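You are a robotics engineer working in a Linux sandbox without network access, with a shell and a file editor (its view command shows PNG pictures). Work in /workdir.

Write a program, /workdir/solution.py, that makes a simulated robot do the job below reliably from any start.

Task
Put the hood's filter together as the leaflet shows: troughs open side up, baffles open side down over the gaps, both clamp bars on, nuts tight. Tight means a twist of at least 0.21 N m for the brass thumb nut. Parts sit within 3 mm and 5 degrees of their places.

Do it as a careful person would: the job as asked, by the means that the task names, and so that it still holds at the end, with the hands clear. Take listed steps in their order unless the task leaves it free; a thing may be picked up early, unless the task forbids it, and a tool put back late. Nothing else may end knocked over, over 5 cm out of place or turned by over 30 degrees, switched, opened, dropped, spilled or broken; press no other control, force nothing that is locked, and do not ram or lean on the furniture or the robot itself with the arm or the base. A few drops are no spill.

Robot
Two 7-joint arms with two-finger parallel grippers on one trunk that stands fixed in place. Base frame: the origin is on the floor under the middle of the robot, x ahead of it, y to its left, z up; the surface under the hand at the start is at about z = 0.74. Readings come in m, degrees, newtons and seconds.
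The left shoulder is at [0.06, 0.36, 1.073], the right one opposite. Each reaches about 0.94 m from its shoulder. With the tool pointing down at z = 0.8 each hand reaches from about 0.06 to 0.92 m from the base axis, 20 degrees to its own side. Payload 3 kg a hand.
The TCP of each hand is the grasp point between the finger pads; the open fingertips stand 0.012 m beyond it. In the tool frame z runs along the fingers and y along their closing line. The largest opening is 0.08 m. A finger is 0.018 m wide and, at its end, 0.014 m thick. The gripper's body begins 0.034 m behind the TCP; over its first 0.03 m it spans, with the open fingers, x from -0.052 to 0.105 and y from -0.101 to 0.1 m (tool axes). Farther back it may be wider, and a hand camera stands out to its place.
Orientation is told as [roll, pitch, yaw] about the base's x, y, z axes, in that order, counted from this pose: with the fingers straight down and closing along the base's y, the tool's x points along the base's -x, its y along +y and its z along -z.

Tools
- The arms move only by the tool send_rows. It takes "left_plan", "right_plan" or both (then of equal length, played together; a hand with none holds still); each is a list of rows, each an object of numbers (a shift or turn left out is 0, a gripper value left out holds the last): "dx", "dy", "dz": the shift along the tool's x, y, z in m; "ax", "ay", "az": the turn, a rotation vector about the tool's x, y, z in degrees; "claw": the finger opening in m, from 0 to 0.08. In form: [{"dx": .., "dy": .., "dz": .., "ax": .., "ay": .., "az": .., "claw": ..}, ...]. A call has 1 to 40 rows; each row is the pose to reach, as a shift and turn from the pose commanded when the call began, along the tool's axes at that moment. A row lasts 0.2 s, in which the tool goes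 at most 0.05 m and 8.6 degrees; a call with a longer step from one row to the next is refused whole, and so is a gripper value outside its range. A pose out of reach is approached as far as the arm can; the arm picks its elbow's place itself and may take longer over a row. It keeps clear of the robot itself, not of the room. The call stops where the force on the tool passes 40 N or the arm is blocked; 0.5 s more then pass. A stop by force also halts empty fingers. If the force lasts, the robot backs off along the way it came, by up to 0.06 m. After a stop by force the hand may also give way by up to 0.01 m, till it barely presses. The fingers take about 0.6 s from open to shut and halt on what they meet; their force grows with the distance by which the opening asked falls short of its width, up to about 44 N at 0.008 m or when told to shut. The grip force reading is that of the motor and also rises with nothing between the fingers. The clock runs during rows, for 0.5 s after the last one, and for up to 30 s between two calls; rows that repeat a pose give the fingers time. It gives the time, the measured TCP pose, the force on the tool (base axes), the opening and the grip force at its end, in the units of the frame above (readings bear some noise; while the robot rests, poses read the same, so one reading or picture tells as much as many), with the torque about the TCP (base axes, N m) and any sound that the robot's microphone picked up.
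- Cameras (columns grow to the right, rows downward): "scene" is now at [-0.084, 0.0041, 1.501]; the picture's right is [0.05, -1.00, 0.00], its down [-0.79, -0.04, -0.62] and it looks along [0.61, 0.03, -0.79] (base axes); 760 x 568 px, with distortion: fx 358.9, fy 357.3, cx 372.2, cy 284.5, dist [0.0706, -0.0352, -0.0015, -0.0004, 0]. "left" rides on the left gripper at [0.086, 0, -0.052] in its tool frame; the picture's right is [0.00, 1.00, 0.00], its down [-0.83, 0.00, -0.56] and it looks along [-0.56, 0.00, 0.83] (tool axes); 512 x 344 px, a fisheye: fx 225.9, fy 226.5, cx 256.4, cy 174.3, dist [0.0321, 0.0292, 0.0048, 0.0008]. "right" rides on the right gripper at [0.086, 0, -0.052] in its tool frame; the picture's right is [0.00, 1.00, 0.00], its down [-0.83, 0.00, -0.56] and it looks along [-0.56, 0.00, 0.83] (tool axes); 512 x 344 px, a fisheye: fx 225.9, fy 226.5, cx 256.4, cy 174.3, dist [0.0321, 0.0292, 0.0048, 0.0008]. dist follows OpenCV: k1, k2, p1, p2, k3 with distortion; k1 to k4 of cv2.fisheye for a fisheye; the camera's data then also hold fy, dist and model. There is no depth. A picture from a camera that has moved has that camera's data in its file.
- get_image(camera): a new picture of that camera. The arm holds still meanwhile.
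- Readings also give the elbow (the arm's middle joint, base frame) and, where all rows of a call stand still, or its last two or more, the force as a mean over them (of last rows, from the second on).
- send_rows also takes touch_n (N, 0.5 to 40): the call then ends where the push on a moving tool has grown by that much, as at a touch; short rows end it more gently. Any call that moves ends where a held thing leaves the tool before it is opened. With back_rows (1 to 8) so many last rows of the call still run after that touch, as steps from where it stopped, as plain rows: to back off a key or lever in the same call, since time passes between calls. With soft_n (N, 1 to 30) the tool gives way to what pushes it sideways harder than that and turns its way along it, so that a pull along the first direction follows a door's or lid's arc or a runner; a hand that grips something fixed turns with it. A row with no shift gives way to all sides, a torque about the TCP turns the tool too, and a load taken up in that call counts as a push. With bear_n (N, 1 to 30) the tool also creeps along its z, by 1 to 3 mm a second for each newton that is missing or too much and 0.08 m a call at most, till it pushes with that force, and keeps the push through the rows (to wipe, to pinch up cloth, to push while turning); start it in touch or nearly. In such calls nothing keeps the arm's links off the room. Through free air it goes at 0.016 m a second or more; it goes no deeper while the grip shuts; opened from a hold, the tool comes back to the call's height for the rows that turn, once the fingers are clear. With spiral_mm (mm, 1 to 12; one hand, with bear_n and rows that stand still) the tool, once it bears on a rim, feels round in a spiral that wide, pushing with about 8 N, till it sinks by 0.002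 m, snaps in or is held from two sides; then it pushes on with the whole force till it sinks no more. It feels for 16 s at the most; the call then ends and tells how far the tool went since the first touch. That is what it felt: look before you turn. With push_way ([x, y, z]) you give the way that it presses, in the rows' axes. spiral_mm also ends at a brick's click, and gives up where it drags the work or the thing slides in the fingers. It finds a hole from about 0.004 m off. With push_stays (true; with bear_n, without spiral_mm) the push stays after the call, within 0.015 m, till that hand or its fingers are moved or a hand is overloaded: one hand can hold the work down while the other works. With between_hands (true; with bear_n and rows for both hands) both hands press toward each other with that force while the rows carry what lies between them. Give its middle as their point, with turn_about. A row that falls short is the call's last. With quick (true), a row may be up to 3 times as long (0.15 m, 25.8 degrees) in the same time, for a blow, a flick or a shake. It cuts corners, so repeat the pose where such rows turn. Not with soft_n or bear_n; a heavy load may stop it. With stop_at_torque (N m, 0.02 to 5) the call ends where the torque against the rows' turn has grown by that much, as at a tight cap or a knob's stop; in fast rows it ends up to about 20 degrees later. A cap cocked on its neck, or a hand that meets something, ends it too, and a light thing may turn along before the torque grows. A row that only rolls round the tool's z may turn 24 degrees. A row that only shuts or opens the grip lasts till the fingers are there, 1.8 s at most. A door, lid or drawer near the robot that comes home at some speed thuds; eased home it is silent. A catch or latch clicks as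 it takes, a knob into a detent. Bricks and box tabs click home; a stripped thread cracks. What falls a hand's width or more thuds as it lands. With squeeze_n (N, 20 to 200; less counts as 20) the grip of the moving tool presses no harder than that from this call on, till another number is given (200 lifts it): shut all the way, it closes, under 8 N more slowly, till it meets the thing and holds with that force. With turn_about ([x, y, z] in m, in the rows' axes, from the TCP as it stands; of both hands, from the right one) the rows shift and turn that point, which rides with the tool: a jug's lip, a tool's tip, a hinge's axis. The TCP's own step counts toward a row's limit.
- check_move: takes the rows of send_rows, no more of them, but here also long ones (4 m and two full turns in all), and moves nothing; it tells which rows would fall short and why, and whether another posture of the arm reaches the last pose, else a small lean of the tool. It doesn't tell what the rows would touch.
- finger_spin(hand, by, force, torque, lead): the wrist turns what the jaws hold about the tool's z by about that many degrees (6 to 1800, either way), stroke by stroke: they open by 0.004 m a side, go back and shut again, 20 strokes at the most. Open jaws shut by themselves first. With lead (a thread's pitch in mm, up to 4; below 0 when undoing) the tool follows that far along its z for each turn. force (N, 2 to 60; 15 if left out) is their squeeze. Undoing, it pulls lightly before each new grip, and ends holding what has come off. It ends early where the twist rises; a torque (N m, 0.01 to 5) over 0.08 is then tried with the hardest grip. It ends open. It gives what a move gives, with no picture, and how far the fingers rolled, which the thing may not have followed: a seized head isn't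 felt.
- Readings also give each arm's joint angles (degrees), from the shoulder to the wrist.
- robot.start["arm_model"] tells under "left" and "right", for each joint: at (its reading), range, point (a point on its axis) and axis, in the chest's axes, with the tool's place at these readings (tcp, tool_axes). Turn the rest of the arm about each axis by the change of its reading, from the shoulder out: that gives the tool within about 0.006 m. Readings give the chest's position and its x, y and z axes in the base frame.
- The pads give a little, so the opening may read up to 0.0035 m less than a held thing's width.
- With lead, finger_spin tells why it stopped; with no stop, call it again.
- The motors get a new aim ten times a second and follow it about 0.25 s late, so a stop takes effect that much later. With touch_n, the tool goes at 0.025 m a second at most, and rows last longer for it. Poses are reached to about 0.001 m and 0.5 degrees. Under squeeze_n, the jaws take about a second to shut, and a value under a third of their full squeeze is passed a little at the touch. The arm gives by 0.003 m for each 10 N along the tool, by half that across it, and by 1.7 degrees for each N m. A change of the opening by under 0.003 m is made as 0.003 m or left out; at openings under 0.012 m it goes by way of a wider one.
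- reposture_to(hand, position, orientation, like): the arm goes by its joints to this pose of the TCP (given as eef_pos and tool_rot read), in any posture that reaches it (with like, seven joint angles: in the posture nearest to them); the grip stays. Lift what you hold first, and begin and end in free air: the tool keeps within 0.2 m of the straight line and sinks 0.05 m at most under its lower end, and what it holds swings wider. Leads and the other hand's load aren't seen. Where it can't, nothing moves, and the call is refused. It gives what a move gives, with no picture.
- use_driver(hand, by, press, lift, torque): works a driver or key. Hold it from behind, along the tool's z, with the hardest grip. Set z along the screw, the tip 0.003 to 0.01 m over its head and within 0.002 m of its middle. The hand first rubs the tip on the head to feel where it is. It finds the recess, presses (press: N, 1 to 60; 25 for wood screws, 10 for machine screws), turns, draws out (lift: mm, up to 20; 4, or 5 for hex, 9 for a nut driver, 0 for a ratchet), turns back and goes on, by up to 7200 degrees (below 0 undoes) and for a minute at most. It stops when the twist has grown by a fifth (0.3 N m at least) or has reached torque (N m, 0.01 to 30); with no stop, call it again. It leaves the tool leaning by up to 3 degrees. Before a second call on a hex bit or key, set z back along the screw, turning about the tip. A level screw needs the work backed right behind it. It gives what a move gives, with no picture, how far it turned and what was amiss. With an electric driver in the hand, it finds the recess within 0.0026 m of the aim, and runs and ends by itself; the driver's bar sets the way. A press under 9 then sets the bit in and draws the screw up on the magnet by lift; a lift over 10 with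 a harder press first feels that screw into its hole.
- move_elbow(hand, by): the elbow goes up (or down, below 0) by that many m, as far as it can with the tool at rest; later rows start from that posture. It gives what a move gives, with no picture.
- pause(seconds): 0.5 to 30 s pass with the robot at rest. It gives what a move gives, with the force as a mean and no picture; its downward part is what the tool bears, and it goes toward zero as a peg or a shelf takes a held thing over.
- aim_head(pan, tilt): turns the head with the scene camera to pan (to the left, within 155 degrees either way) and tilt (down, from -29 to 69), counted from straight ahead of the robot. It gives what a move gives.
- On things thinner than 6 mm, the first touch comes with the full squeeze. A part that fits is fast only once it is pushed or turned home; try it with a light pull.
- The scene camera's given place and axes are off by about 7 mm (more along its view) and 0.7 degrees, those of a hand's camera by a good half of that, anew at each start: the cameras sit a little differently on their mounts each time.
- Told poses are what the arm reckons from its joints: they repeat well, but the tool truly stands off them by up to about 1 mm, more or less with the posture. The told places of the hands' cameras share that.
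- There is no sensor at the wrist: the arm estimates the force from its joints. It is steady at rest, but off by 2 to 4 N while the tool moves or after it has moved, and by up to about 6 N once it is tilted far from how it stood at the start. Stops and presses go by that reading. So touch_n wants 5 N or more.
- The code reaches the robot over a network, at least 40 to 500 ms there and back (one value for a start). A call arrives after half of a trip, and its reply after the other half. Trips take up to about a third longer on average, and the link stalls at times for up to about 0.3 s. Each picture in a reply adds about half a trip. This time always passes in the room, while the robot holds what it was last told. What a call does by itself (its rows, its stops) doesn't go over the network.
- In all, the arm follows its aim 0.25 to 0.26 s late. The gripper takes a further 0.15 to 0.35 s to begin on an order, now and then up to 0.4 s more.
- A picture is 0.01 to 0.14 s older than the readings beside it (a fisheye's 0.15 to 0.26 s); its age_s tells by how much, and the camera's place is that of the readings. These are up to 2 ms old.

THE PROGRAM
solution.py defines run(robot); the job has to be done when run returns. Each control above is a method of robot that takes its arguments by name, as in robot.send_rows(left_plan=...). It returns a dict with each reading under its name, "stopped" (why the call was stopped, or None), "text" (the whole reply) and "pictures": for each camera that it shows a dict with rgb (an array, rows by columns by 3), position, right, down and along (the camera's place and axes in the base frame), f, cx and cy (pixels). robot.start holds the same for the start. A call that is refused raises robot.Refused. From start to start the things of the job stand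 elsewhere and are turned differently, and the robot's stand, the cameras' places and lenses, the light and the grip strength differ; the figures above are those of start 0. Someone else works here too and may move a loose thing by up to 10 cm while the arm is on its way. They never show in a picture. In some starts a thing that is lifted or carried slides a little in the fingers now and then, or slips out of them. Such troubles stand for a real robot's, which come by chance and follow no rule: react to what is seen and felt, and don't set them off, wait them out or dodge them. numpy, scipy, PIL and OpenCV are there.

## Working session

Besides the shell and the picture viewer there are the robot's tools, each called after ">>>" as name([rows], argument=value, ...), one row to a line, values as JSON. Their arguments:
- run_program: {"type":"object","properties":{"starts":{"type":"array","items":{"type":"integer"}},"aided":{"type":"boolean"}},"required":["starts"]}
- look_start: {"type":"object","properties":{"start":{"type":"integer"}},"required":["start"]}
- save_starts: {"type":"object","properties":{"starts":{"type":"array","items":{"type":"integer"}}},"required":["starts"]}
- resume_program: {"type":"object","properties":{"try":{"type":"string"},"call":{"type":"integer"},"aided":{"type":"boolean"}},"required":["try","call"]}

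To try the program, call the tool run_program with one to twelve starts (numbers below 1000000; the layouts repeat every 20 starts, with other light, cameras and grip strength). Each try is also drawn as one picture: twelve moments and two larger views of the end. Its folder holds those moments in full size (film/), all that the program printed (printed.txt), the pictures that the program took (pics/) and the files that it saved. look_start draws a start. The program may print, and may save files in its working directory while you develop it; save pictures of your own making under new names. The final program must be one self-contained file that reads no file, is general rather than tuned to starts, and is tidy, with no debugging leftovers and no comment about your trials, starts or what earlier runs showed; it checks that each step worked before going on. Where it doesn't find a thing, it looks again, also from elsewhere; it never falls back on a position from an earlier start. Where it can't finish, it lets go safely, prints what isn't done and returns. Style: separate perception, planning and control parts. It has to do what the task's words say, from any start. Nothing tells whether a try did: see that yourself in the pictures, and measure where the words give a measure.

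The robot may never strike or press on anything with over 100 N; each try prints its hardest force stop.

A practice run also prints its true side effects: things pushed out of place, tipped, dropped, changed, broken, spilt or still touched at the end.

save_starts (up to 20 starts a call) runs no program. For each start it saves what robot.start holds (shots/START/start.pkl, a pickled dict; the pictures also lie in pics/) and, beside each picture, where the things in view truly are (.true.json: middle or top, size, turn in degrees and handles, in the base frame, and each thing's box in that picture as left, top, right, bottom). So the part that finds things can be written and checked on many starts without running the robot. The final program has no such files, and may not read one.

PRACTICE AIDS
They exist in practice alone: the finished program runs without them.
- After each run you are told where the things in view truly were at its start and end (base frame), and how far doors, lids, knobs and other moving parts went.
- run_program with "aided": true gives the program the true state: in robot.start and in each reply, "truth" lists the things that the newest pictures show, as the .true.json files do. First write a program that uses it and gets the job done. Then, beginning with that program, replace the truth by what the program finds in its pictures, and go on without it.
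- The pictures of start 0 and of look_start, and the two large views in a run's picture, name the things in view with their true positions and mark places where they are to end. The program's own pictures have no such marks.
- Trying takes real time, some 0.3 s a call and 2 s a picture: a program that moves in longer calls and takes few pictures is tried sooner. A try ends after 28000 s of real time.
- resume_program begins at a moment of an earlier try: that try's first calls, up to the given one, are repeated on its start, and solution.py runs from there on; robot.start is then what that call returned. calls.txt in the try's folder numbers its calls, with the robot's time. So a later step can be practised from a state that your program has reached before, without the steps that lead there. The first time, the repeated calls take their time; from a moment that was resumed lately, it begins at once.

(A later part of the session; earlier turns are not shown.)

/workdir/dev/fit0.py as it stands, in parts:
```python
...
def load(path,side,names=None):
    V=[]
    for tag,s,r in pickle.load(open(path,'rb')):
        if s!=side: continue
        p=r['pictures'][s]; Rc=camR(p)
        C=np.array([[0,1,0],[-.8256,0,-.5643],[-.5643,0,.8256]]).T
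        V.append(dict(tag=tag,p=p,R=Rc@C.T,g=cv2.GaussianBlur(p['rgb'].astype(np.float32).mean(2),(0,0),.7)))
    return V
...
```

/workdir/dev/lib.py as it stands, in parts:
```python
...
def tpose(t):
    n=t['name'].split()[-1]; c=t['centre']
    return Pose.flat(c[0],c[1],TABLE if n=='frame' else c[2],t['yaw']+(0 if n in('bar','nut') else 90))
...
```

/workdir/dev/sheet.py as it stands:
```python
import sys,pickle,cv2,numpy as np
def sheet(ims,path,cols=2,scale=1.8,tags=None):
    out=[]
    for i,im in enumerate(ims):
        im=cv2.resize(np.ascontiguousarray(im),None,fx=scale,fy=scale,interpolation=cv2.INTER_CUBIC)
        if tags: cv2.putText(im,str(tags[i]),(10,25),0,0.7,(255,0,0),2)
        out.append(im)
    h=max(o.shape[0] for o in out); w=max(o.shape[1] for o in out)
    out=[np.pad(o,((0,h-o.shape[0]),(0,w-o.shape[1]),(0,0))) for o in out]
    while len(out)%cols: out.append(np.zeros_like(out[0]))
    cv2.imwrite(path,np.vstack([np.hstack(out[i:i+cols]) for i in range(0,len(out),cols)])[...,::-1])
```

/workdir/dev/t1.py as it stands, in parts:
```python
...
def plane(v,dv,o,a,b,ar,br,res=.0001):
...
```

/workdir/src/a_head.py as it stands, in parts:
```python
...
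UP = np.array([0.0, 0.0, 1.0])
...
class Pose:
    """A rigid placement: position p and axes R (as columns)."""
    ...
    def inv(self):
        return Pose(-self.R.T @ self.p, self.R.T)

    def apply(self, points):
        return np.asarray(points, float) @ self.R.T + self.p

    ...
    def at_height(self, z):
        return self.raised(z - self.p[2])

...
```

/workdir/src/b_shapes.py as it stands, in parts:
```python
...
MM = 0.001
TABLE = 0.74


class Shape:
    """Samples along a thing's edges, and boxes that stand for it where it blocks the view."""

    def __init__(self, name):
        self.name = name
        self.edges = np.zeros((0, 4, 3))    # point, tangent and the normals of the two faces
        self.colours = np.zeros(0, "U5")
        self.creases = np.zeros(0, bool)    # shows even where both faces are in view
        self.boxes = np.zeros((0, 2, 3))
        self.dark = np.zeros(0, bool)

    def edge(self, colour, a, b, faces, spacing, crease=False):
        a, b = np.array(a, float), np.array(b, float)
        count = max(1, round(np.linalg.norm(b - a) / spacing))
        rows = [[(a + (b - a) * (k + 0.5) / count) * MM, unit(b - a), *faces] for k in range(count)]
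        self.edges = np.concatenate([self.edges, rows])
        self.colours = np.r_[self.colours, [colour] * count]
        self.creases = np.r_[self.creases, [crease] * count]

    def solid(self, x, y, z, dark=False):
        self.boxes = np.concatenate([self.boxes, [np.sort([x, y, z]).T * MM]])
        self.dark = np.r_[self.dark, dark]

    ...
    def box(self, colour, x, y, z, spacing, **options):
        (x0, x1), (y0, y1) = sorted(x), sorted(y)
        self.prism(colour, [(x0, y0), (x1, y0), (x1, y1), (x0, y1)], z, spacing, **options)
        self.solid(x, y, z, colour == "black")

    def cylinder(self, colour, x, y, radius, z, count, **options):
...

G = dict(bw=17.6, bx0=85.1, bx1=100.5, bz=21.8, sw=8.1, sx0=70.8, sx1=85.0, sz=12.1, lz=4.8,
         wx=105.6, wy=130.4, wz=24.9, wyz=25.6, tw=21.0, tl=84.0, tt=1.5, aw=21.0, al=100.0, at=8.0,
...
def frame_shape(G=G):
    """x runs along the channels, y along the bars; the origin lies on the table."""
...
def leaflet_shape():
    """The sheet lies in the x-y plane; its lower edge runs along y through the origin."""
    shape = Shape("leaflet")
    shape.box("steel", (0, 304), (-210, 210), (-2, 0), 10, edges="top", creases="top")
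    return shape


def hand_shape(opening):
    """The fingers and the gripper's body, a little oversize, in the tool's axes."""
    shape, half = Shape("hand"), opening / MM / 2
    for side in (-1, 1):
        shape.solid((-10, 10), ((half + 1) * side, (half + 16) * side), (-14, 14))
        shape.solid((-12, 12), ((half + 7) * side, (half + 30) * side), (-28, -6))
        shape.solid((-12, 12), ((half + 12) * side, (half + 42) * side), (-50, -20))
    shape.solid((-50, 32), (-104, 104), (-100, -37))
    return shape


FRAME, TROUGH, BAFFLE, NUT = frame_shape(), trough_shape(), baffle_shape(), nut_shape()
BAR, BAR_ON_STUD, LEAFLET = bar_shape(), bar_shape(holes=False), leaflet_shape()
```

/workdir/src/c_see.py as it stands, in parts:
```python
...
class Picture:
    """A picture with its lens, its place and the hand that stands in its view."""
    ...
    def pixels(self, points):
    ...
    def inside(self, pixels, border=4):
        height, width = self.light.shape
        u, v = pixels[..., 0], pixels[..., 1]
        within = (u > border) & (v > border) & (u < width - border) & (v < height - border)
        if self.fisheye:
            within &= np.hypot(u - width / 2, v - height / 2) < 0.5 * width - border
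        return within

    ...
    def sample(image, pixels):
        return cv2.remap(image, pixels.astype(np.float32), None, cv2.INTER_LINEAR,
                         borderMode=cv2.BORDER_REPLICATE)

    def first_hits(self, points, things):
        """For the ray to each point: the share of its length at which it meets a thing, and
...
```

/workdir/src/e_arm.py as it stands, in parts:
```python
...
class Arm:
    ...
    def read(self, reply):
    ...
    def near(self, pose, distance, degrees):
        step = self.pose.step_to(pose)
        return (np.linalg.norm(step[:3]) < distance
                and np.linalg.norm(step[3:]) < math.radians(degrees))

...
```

View /workdir/tmp/a.png

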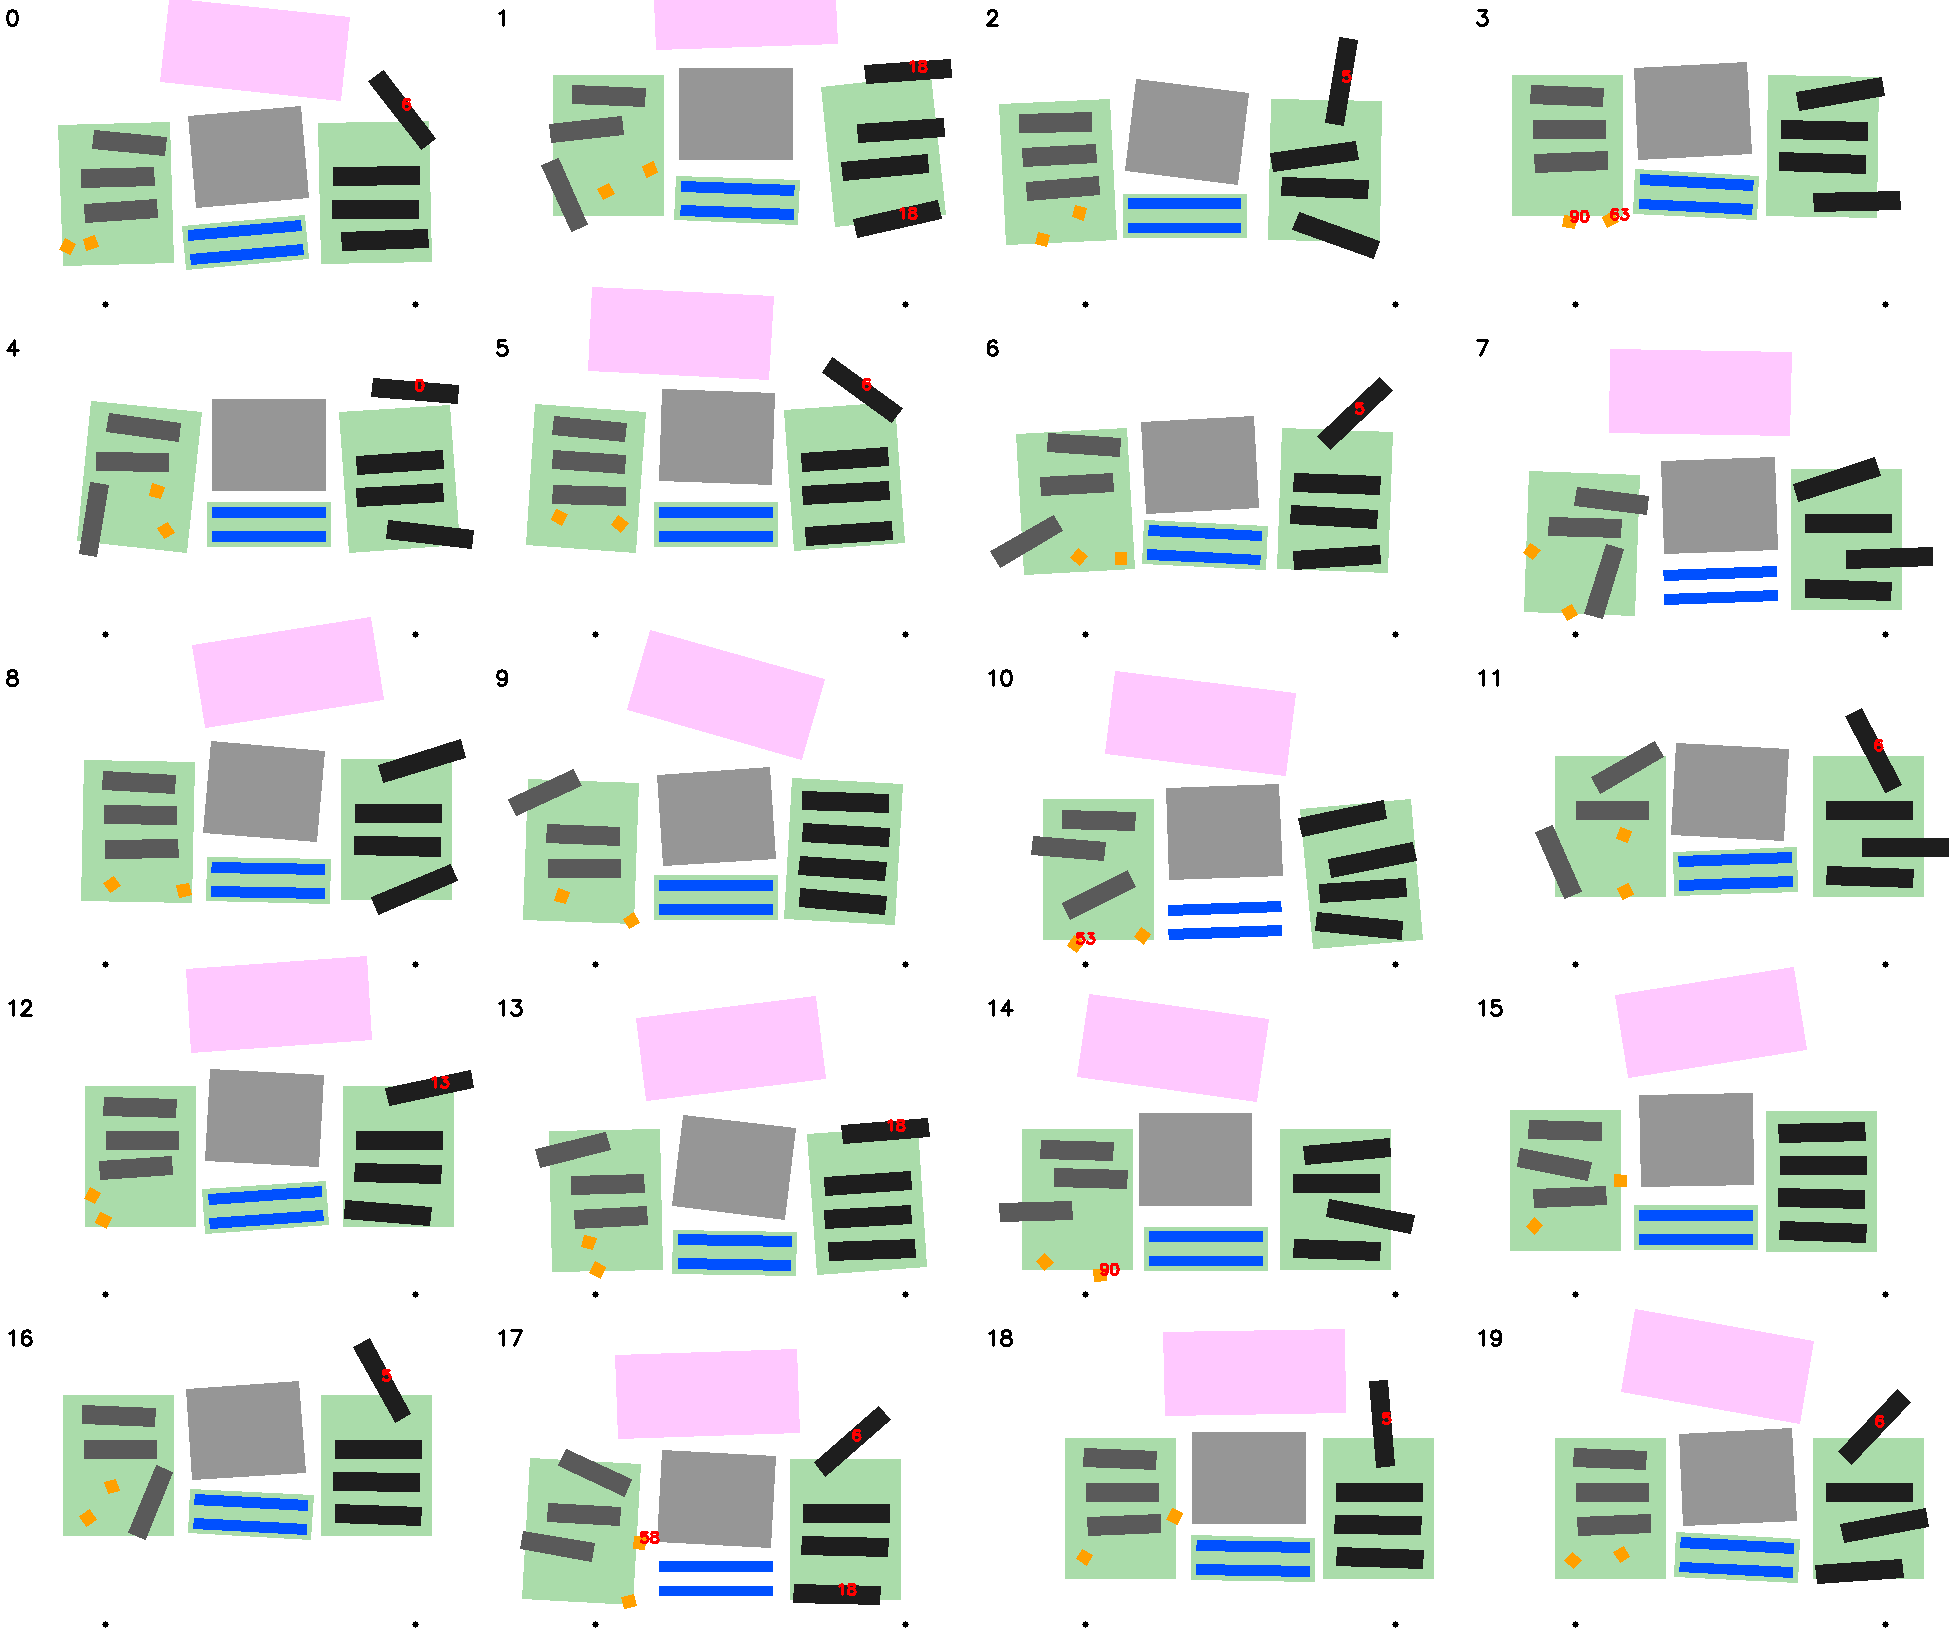

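```bash
cd /workdir; python - <<'EOF'
s=open('src/b_shapes.py').read()
i=s.index('G = dict('); j=s.index('def hand_shape')
new='''def frame_shape():
    """x runs along the channels, y along the bars; the origin lies on the table."""
    shape = Shape("frame")
    for end in (-1, 1):
        for y in (-90, -30, 30, 90):
            shape.box("black", (85.1 * end, 100.5 * end), (y - 17.6, y + 17.6), (4.8, 21.8), 4)
            shape.box("black", (70.8 * end, 85.0 * end), (y - 8.1, y + 8.1), (4.8, 12.1), 4)
        shape.solid((101 * end, 105.5 * end), (-130, 130), (0, 24.9), dark=True)   # mirrors the blocks
        shape.solid((-105, 105), (128 * end, 130.3 * end), (0, 25.6))
        shape.solid((-85, 85), (99 * end, 100.5 * end), (0, 18))
        x, y = 105.6 * end, 130.4 * end
        shape.edge("steel", (x, -128, 24.9), (x, 128, 24.9), ((end, 0, 0), UP), 5, crease=True)
        shape.edge("steel", (-103, y, 25.6), (103, y, 25.6), ((0, end, 0), UP), 5, crease=True)
    return shape


def trough_shape():
    shape = Shape("trough", (168, 42, 14), "steel")
    shape.solid((-84, 84), (-21, 21), (-7, -6))
    for side in (-1, 1):
        x, y = 84 * side, 21.2 * side
        shape.solid((-84, 84), (19.8 * side, 21 * side), (-7, 7))
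        shape.edge("steel", (-84, y, 7), (84, y, 7), ((0, side, 0), UP), 4, crease=True)
        shape.edge("steel", (x, -18, -6), (x, 18, -6), ((side, 0, 0), UP), 1.5, crease=True)
    return shape


def baffle_shape():
    shape = Shape("baffle", (200, 42, 16), "steel")
    shape.solid((-100, 100), (-19, 19), (-8, 7.8))
    shape.solid((-100, 100), (-20.8, 20.8), (-8, 5.8))
    for side in (-1, 1):
        x, flat, wall = 100.1 * side, 19.1 * side, 21 * side
        shape.edge("steel", (-100, flat, 8), (100, flat, 8), ((0, side, 0), UP), 8, crease=True)
        shape.edge("steel", (-100, wall, 6.3), (100, wall, 6.3), ((0, side, 0), UP), 5)
        shape.edge("steel", (x, -18, 8), (x, 18, 8), ((side, 0, 0), UP), 1.5, crease=True)
    return shape


def bar_shape(on_stud=False):
    shape = Shape("bar", (262, 23, 8), "blue")
    shape.box("blue", (-131.1, 131.1), (-11.5, 11.5), (-4, 4), 4, edges="top", creases="top")
    if on_stud:
        shape.cylinder("steel", 0, 0, 3.0, (4, 11.3), 16, edges="side")
    for x in () if on_stud else (-121, 0, 121):
        shape.cylinder("black", x, 0, 3.1, (4, 4), 16, edges="top", creases="top")
    return shape


def nut_shape():
    """A knurled disc on a boss."""
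    shape = Shape("nut", (27, 27, 14), "brass")
    shape.cylinder("brass", 0, 0, 13.4, (-2.8, 7), 32, creases="top")
    shape.cylinder("brass", 0, 0, 7.0, (-7, -2.8), 16, edges="side foot")
    shape.cylinder("black", 0, 0, 2.95, (7, 7), 16, edges="top", creases="top")
    shape.cylinder("black", 0, 0, 2.95, (-7, -7), 16, edges="foot", creases="foot")
    return shape


'''
s=s[:i]+new+s[j:]
s=s.replace('''    def __init__(self, name):
        self.name = name
''','''    def __init__(self, name, size=(0, 0, 0), colour=None):
        self.name, self.colour = name, colour
        self.length, self.width, self.height = np.array(size) * MM
''')
s=s.replace("BAR, BAR_ON_STUD, LEAFLET = bar_shape(), bar_shape(holes=False), leaflet_shape()","BAR, BAR_ON_STUD = bar_shape(), bar_shape(on_stud=True)")
s=s.replace("TABLE = 0.74\n","TABLE = 0.74\nBOARD = TABLE + 0.012                       # top of the boards that the parts lie on\nLEAFLET_HALF_WIDTH, LEAFLET_HEIGHT, LEAFLET_LEAN = 0.21, 0.265, 0.585\n")
open('src/b_shapes.py','w').write(s)
EOF
cat > src/c_find.py <<'EOF'


# ======================================================================================
# Perception: finding things
# ======================================================================================

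WORKSPACE = ((0.14, 0.92), (-0.62, 0.72))
PARTS_PLANE = BOARD + 0.014


def mirrored(zones):
    return [(weight / 2, sorted((sign * x[0], sign * x[1])), y) for weight, x, y in zones for sign in (-1, 1)]


def pattern_of(shape):
    """Zones (weight, x range, range of |y|) where the shape's colour should and should not be."""
    x, y = shape.length / MM / 2, shape.width / MM / 2
    if shape is NUT:
        return mirrored([(1.0, (0, 8), (0, 8)), (-0.5, (19, 27), (0, 27)), (-0.5, (0, 19), (19, 27))])
    return mirrored([(0.5, (0, x - 14), (0, y - 3)), (0.5, (x - 14, x - 2), (0, y - 3)),
                     (-0.5, (0, x), (y + 3, y + 11)), (-0.5, (x + 3, x + 14), (0, y))])


FRAME_RING = mirrored([(0.5, (74, 104), (0, 128)), (0.5, (0, 72), (104, 128)),
                       (-0.3, (114, 126), (0, 131)), (-0.3, (0, 106), (140, 152))])
FRAME_EMPTY = FRAME_RING + mirrored([(-0.6, (0, 60), (0, 88))])
LEAFLET_FOOT = [(0.5, (0, 10), (0, 205)), (0.5, (10, 40), (180, 205)),
                (-0.5, (-10, 0), (0, 205)), (-0.5, (5, 30), (222, 250))]


def around(point, radius):
    return tuple((max(low, middle - radius), min(high, middle + radius))
                 for middle, (low, high) in zip(point, WORKSPACE))


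class TopView:
    """A picture laid flat on a level plane."""

    def __init__(self, picture, z, bounds=WORKSPACE, step=2.5 * MM):
        self.picture, self.step = picture, step
        xs, ys = (np.arange(low, high, step) for low, high in bounds)
        self.points = np.stack(np.meshgrid(xs, ys, [z], indexing="ij"), -1)[:, :, 0]
        self.pixels = picture.pixels(self.points)
        hidden = picture.first_hits(self.points.reshape(-1, 3), ())[0] < 1
        self.seen = picture.inside(self.pixels) & ~hidden.reshape(self.points.shape[:2])

    def layer(self, colour):
        return self.picture.sample(self.picture.layer(colour), self.pixels) * self.seen

    def match(self, layer, zones, yaws):
        """For each place, how well the zones match there at the best yaw, and that yaw."""
        half = math.ceil(max(math.hypot(np.abs(x).max(), y[1]) for _, x, y in zones) * MM / self.step)
        u, v = np.mgrid[-half:half + 1, -half:half + 1] * self.step / MM
        best, best_yaw = np.full(layer.shape, -9, np.float32), np.zeros(layer.shape)
        for yaw in yaws:
            cos, sin = math.cos(math.radians(yaw)), math.sin(math.radians(yaw))
            x, y = cos * u + sin * v, np.abs(cos * v - sin * u)
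            masks = [(x >= xs[0]) & (x < xs[1]) & (y >= ys[0]) & (y < ys[1]) for _, xs, ys in zones]
            kernel = sum(zone[0] * mask / mask.sum() for zone, mask in zip(zones, masks))
            score = cv2.filter2D(layer, -1, kernel.astype(np.float32), borderType=cv2.BORDER_CONSTANT)
            best_yaw[score > best] = yaw
            best = np.maximum(best, score)
        return best, best_yaw

    def best(self, score, yaws):
        index = np.unravel_index(score.argmax(), score.shape)
        return float(score[index]), Pose.flat(*self.points[index], yaws[index])


def find_frame(picture, near=None):
    """The empty frame anywhere, or the frame in any state near where it was."""
    view = TopView(picture, TABLE + 0.018, around(near.p, 0.3) if near else WORKSPACE)
    yaws = np.arange(-36, 37, 3) + (near.yaw if near else 0)
    score, yaws = view.match(view.layer("metal"), FRAME_RING if near else FRAME_EMPTY, yaws)
    if near:
        score[np.linalg.norm(view.points[..., :2] - near.p[:2], axis=2) > 0.13] = -9
    score, pose = view.best(score, yaws)
    return pose.at_height(TABLE) if score > 0.4 else None


def find_leaflet(picture, frame):
    """The middle of the leaflet's lower edge, with x pointing away from the frame."""
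    view = TopView(picture, TABLE, around(frame.apply([0.2, 0, 0]), 0.36))
    local = frame.inv().apply(view.points)
    layer = view.layer("steel") * (local[..., 0] > 0.112)
    score, yaws = view.match(layer, LEAFLET_FOOT, np.arange(-30, 31, 2))
    score[(local[..., 0] < 0.125) | (local[..., 0] > 0.32)] = -9
    score, pose = view.best(score, yaws)
    return pose if score > 0.45 else None


def behind_leaflet(eye, points, leaflet):
    """Whether the sight lines to the points pass through the leaflet."""
    eye, points = leaflet.inv().apply(eye), leaflet.inv().apply(points)
    normal = np.array([1, 0, -LEAFLET_LEAN])
    share = (-0.008 - eye @ normal) / ((points - eye) @ normal + 1e-9)
    cut = eye + share[..., None] * (points - eye)
    return ((share > 0) & (share < 1) & (np.abs(cut[..., 1]) < LEAFLET_HALF_WIDTH + 0.012)
            & (cut[..., 2] < LEAFLET_HEIGHT + 0.015))


def find_parts(picture, shapes, frame, leaflet, bounds=WORKSPACE, least=0.45):
    """Loose parts of one colour, as (score, shape, pose), best first."""
    view = TopView(picture, PARTS_PLANE - (0.006 if shapes[0] is NUT else 0), bounds)
    local = np.abs(frame.inv().apply(view.points))
    free = (local[..., 0] > 0.110) | (local[..., 1] > 0.135)
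    if leaflet:
        free &= ~behind_leaflet(picture.camera.p, view.points, leaflet)
    layer = view.layer(shapes[0].colour) * free
    yaws = [0] if shapes[0] is NUT else np.arange(-90, 90, 4)
    maps = [view.match(layer, pattern_of(shape), yaws) for shape in shapes]
    found = []
    while len(found) < 12:
        bests = [view.best(*both) for both in maps]
        k = int(np.argmax([score for score, _ in bests]))
        (score, pose), shape = bests[k], shapes[k]
        if score < least:
            break
        found.append((score, shape, pose.at_height(PARTS_PLANE + 0.001 - shape.height / 2)))
        local = np.abs(pose.inv().apply(view.points))
        taken = (local[..., 0] < 0.5 * shape.length + 0.012) & (local[..., 1] < 0.5 * shape.width + 0.012)
        for score_map, _ in maps:
            score_map[taken] = -9
    return found
EOF
cat > dev/t11.py <<'EOF'
from lib import *
ims=[]
def test(p,T,tag):
    t0=time.time(); F=find_frame(p); tf=tpose([t for t in T if t['name']=='filter frame'][0]); off=F.p-tf.p
    L=find_leaflet(p,F); tl=[t for t in T if 'leaflet' in t['name']]
    out=f'{tag} frame {(off[:2]*1000).round()} {F.yaw-tf.yaw:.0f}'
    if L and tl: q=tpose(tl[0]); out+=f' leaf {((q.inv().apply(L.p-off))[:2]*1000).round()} {L.yaw-q.yaw:.0f}'
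    elif not L: out+=' NOLEAF'
    for shapes in ((TROUGH,BAFFLE),(BAR,),(NUT,)):
        fd=find_parts(p,shapes,F,L,least=.2); used=set(); good=[];bad=[]
        for sc,sh,pose in fd:
            c=[i for i,t in enumerate(T) if t['name'].split()[-1]==sh.name and np.linalg.norm((pose.p-off)[:2]-t['centre'][:2])<.025]
            if c: used.add(c[0]); good.append(round(sc,2))
            else: bad.append((sh.name[:2],round(sc,2),pose.p[:2].round(2).tolist()))
        miss=[(t['name'].split()[-1],t['centre'][:2]) for i,t in enumerate(T) if t['name'].split()[-1] in [s.name for s in shapes] and i not in used]
        out+=f'\n    {shapes[0].name} min {min(good or [0])} bad {bad[:3]} miss {miss}'
    print(out,round(time.time()-t0,1))
for s in range(20):
    st=pickle.load(open(f'shots/{s}/start.pkl','rb')); T=json.load(open(f'shots/{s}/pics/000_scene.true.json'))['things']
    p=Picture(st['pictures']['scene']); test(p,T,s)
    if s in (3,10,14,17):
        v=TopView(p,PARTS_PLANE); ims+=[p.sample(p.rgb,v.pixels).astype(np.uint8)[::-1,::-1],(np.dstack([v.layer('brass'),v.layer('steel'),v.layer('blue')])*255).astype(np.uint8)[::-1,::-1]]
sheet(ims,'tmp/a.png',scale=1.5)
EOF
python dev/t11.py
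```

```text
0 frame [-5. -8.] 1 leaf [-92.   6.] 0
    trough min 0.95 bad [('tr', 0.7, [0.22, 0.7]), ('tr', 0.7, [0.7, 0.13]), ('tr', 0.68, [0.22, -0.6])] miss [('baffle', [0.652, -0.33])]
    bar min 0.88 bad [('ba', 0.46, [0.34, 0.03]), ('ba', 0.31, [0.26, -0.11]), ('ba', 0.3, [0.55, -0.61])] miss []
    nut min 0.74 bad [('nu', 0.82, [0.22, -0.31]), ('nu', 0.75, [0.22, -0.06]), ('nu', 0.75, [0.23, 0.41])] miss [] 2.8
1 frame [-10.   6.] 0 leaf [-94.  -2.] 0
    trough min 0.73 bad [('ba', 0.75, [0.78, 0.12]), ('ba', 0.72, [0.79, -0.09]), ('tr', 0.63, [0.9, -0.31])] miss [('baffle', [0.741, -0.367])]
    bar min 0.27 bad [('ba', 0.49, [0.43, 0.03]), ('ba', 0.36, [0.39, -0.37]), ('ba', 0.34, [0.65, -0.61])] miss []
    nut min 0.86 bad [('nu', 0.76, [0.28, -0.02]), ('nu', 0.74, [0.32, -0.29]), ('nu', 0.7, [0.27, 0.46])] miss [] 2.1
2 frame [-11.   2.] 1
    trough min 0.9 bad [('tr', 0.85, [0.7, -0.23]), ('tr', 0.75, [0.78, 0.27]), ('ba', 0.74, [0.76, 0.04])] miss [('baffle', [0.718, -0.235])]
    bar min 0.84 bad [('ba', 0.48, [0.4, 0.13]), ('ba', 0.29, [0.26, 0.25]), ('ba', 0.29, [0.26, 0.28])] miss []
    nut min 0.78 bad [('nu', 0.73, [0.25, -0.01]), ('nu', 0.7, [0.26, 0.03]), ('nu', 0.68, [0.25, -0.06])] miss [] 2.0
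3 frame [11. -3.] 0
    trough min 0.85 bad [('ba', 0.75, [0.82, -0.06]), ('tr', 0.74, [0.82, 0.16]), ('ba', 0.73, [0.24, 0.7])] miss []
    bar min 0.25 bad [('ba', 0.29, [0.15, 0.24]), ('ba', 0.26, [0.37, -0.04]), ('ba', 0.26, [0.38, 0.2])] miss []
    nut min 0.82 bad [('nu', 0.75, [0.28, -0.09]), ('nu', 0.72, [0.33, 0.53]), ('nu', 0.7, [0.28, -0.04])] miss [] 2.1
4 frame [ 5. -3.] 0
    trough min 0.83 bad [('ba', 0.74, [0.78, -0.13]), ('ba', 0.69, [0.79, 0.09]), ('tr', 0.58, [0.81, -0.39])] miss []
    bar min 0.83 bad [('ba', 0.46, [0.46, -0.02]), ('ba', 0.3, [0.15, -0.24]), ('ba', 0.27, [0.77, -0.6])] miss []
    nut min 0.67 bad [('nu', 0.8, [0.33, 0.46]), ('nu', 0.79, [0.29, -0.04]), ('nu', 0.75, [0.3, 0.01])] miss [] 2.1
5 frame [  1. -28.] 2 leaf [-84.   4.] 1
    trough min 0.78 bad [('ba', 0.72, [0.24, 0.7]), ('tr', 0.7, [0.81, 0.26]), ('tr', 0.68, [0.16, -0.54])] miss []
    bar min 0.87 bad [('ba', 0.41, [0.46, 0.05]), ('ba', 0.34, [0.68, -0.61]), ('ba', 0.27, [0.37, -0.07])] miss []
    nut min 0.73 bad [('nu', 0.75, [0.28, -0.13]), ('nu', 0.73, [0.28, 0.46]), ('nu', 0.7, [0.28, -0.21])] miss [] 2.0
6 frame [-10.   1.] 0
    trough min 0.89 bad [('tr', 0.79, [0.69, -0.25]), ('tr', 0.72, [0.72, 0.22]), ('ba', 0.71, [0.75, -0.03])] miss [('baffle', [0.714, -0.266])]
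    bar min 0.81 bad [('ba', 0.48, [0.4, 0.08]), ('ba', 0.31, [0.26, -0.04]), ('ba', 0.3, [0.26, -0.08])] miss []
    nut min 0.61 bad [('nu', 0.79, [0.26, 0.02]), ('nu', 0.68, [0.27, 0.46]), ('nu', 0.67, [0.25, -0.05])] miss [('nut', [0.376, 0.278])] 2.0
7 frame [-5. 21.] 1 leaf [-92.   7.] -1
    trough min 0.91 bad [('ba', 0.7, [0.65, -0.01]), ('ba', 0.69, [0.66, 0.2]), ('tr', 0.68, [0.22, -0.6])] miss []
    bar min 0.81 bad [('ba', 0.5, [0.31, 0.04]), ('ba', 0.33, [0.24, -0.11]), ('ba', 0.32, [0.24, 0.08])] miss []
    nut min 0.78 bad [('nu', 0.58, [0.19, -0.24]), ('nu', 0.58, [0.19, -0.06]), ('nu', 0.53, [0.2, 0.06])] miss [] 2.0
8 frame [41. -5.] -1 leaf [-83.  -7.] 1
    trough min 0.91 bad [('tr', 0.75, [0.81, 0.04]), ('tr', 0.74, [0.22, -0.6]), ('ba', 0.68, [0.85, -0.2])] miss []
    bar min 0.25 bad [('ba', 0.31, [0.75, -0.61]), ('ba', 0.27, [0.33, -0.15]), ('ba', 0.27, [0.38, -0.03])] miss []
    nut min 0.73 bad [('nu', 0.73, [0.28, -0.1]), ('nu', 0.69, [0.28, -0.05]), ('nu', 0.66, [0.28, -0.17])] miss [] 3.0
9 frame [-19.  11.] -1 leaf [-96.   4.] 0
    trough min 0.91 bad [('ba', 0.69, [0.68, -0.01]), ('ba', 0.68, [0.74, 0.2]), ('ba', 0.63, [0.16, -0.52])] miss []
    bar min 0.87 bad [('ba', 0.46, [0.34, 0.09]), ('ba', 0.27, [0.25, -0.03]), ('ba', 0.27, [0.25, 0.21])] miss []
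    nut min 0.74 bad [('nu', 0.81, [0.22, -0.26]), ('nu', 0.7, [0.21, 0.4]), ('nu', 0.69, [0.21, -0.02])] miss [] 2.9
10 frame [-0. -1.] 1 leaf [-91.   7.] 1
    trough min 0.92 bad [('ba', 0.71, [0.24, 0.7]), ('tr', 0.7, [0.23, -0.6]), ('ba', 0.69, [0.65, -0.0])] miss []
    bar min 0.88 bad [('ba', 0.48, [0.31, 0.03]), ('ba', 0.32, [0.51, -0.61]), ('ba', 0.32, [0.24, -0.01])] miss []
    nut min 0.69 bad [('nu', 0.57, [0.19, 0.25]), ('nu', 0.56, [0.19, 0.19]), ('nu', 0.52, [0.2, -0.05])] miss [] 2.9
11 frame [-4. -4.] 0
    trough min 0.93 bad [('ba', 0.75, [0.77, -0.09]), ('ba', 0.74, [0.78, 0.12]), ('tr', 0.71, [0.69, -0.34])] miss [('baffle', [0.698, -0.333])]
    bar min 0.26 bad [('ba', 0.27, [0.32, -0.14]), ('ba', 0.27, [0.71, -0.61]), ('ba', 0.27, [0.5, -0.14])] miss []
    nut min 0.65 bad [('nu', 0.73, [0.24, -0.34]), ('nu', 0.66, [0.25, -0.16]), ('nu', 0.49, [0.25, -0.22])] miss [] 1.9
12 frame [-12.  -1.] 0 leaf [-95.  -2.] 0
    trough min 0.87 bad [('ba', 0.77, [0.75, 0.05]), ('ba', 0.73, [0.76, -0.15]), ('ba', 0.71, [0.24, 0.7])] miss [('baffle', [0.68, -0.394])]
    bar min 0.46 bad [('ba', 0.3, [0.26, -0.1]), ('ba', 0.29, [0.26, -0.03]), ('ba', 0.28, [0.26, -0.01])] miss []
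    nut min 0.72 bad [('nu', 0.83, [0.27, 0.46]), ('nu', 0.68, [0.25, 0.08]), ('nu', 0.63, [0.26, -0.01])] miss [] 2.0
13 frame [-16. -13.] -2 leaf [-94.   2.] -1
    trough min 0.91 bad [('ba', 0.71, [0.16, -0.52]), ('tr', 0.7, [0.64, 0.14]), ('ba', 0.66, [0.67, -0.08])] miss [('baffle', [0.58, -0.314])]
    bar min 0.26 bad [('ba', 0.48, [0.28, 0.03]), ('ba', 0.29, [0.48, -0.61]), ('ba', 0.28, [0.36, 0.18])] miss []
    nut min 0.66 bad [('nu', 0.6, [0.18, 0.2]), ('nu', 0.49, [0.18, -0.16]), ('nu', 0.45, [0.18, -0.13])] miss [] 2.0
14 frame [ -1. -28.] 0 leaf [-93.   5.] 0
    trough min 0.9 bad [('tr', 0.71, [0.84, 0.41]), ('ba', 0.7, [0.66, 0.04]), ('ba', 0.67, [0.69, 0.24])] miss []
    bar min 0.88 bad [('ba', 0.47, [0.31, 0.06]), ('ba', 0.33, [0.55, -0.61]), ('ba', 0.3, [0.24, 0.1])] miss []
    nut min 0.48 bad [('nu', 0.58, [0.19, 0.04]), ('nu', 0.57, [0.19, 0.21]), ('nu', 0.51, [0.19, 0.3])] miss [] 2.0
15 frame [ 8. -2.] -1 leaf [-91.  -2.] 1
    trough min 0.92 bad [('ba', 0.71, [0.76, -0.07]), ('tr', 0.71, [0.72, 0.15]), ('ba', 0.63, [0.24, 0.7])] miss []
    bar min 0.82 bad [('ba', 0.45, [0.36, 0.08]), ('ba', 0.36, [0.27, 0.2]), ('ba', 0.35, [0.27, -0.05])] miss []
    nut min 0.84 bad [('nu', 0.73, [0.23, -0.27]), ('nu', 0.7, [0.24, 0.01]), ('nu', 0.68, [0.23, 0.37])] miss [] 2.0
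16 frame [12. -7.] -1
    trough min 0.84 bad [('tr', 0.7, [0.8, 0.2]), ('ba', 0.65, [0.8, -0.05]), ('ba', 0.63, [0.16, -0.52])] miss [('baffle', [0.767, -0.283])]
    bar min 0.26 bad [('ba', 0.44, [0.47, 0.01]), ('ba', 0.34, [0.67, -0.61]), ('ba', 0.3, [0.15, 0.24])] miss []
    nut min 0.95 bad [('nu', 0.68, [0.33, -0.31]), ('nu', 0.66, [0.29, -0.31]), ('nu', 0.61, [0.29, -0.14])] miss [] 1.9
17 frame [-7.  3.] 0 leaf [-92.  -3.] 0
    trough min 0.83 bad [('ba', 0.7, [0.24, 0.7]), ('ba', 0.69, [0.63, -0.01]), ('ba', 0.68, [0.63, 0.2])] miss [('baffle', [0.626, -0.237])]
    bar min 0.43 bad [('ba', 0.28, [0.24, -0.06]), ('ba', 0.28, [0.21, -0.04]), ('ba', 0.28, [0.24, 0.04])] miss []
    nut min 0.66 bad [('nu', 0.59, [0.19, 0.15]), ('nu', 0.55, [0.19, -0.08]), ('nu', 0.54, [0.19, -0.21])] miss [] 2.1
18 frame [ 15. -10.] 0 leaf [-90.  -5.] 1
    trough min 0.93 bad [('tr', 0.71, [0.22, -0.6]), ('ba', 0.69, [0.7, 0.06]), ('tr', 0.69, [0.68, -0.35])] miss [('baffle', [0.667, -0.329])]
    bar min 0.44 bad [('ba', 0.38, [0.27, -0.16]), ('ba', 0.34, [0.27, -0.13]), ('ba', 0.34, [0.27, -0.08])] miss []
    nut min 0.81 bad [('nu', 0.79, [0.24, -0.35]), ('nu', 0.72, [0.24, 0.41]), ('nu', 0.69, [0.23, -0.1])] miss [] 2.9
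19 frame [3. 2.] -3 leaf [-91.  -3.] 0
    trough min 0.95 bad [('tr', 0.82, [0.65, -0.33]), ('tr', 0.69, [0.68, -0.08]), ('tr', 0.6, [0.22, -0.6])] miss [('baffle', [0.659, -0.335])]
    bar min 0.91 bad [('ba', 0.47, [0.36, -0.01]), ('ba', 0.35, [0.26, -0.1]), ('ba', 0.34, [0.26, -0.15])] miss []
    nut min 0.76 bad [('nu', 0.79, [0.23, 0.42]), ('nu', 0.72, [0.23, -0.33]), ('nu', 0.7, [0.23, -0.05])] miss [] 2.8
```

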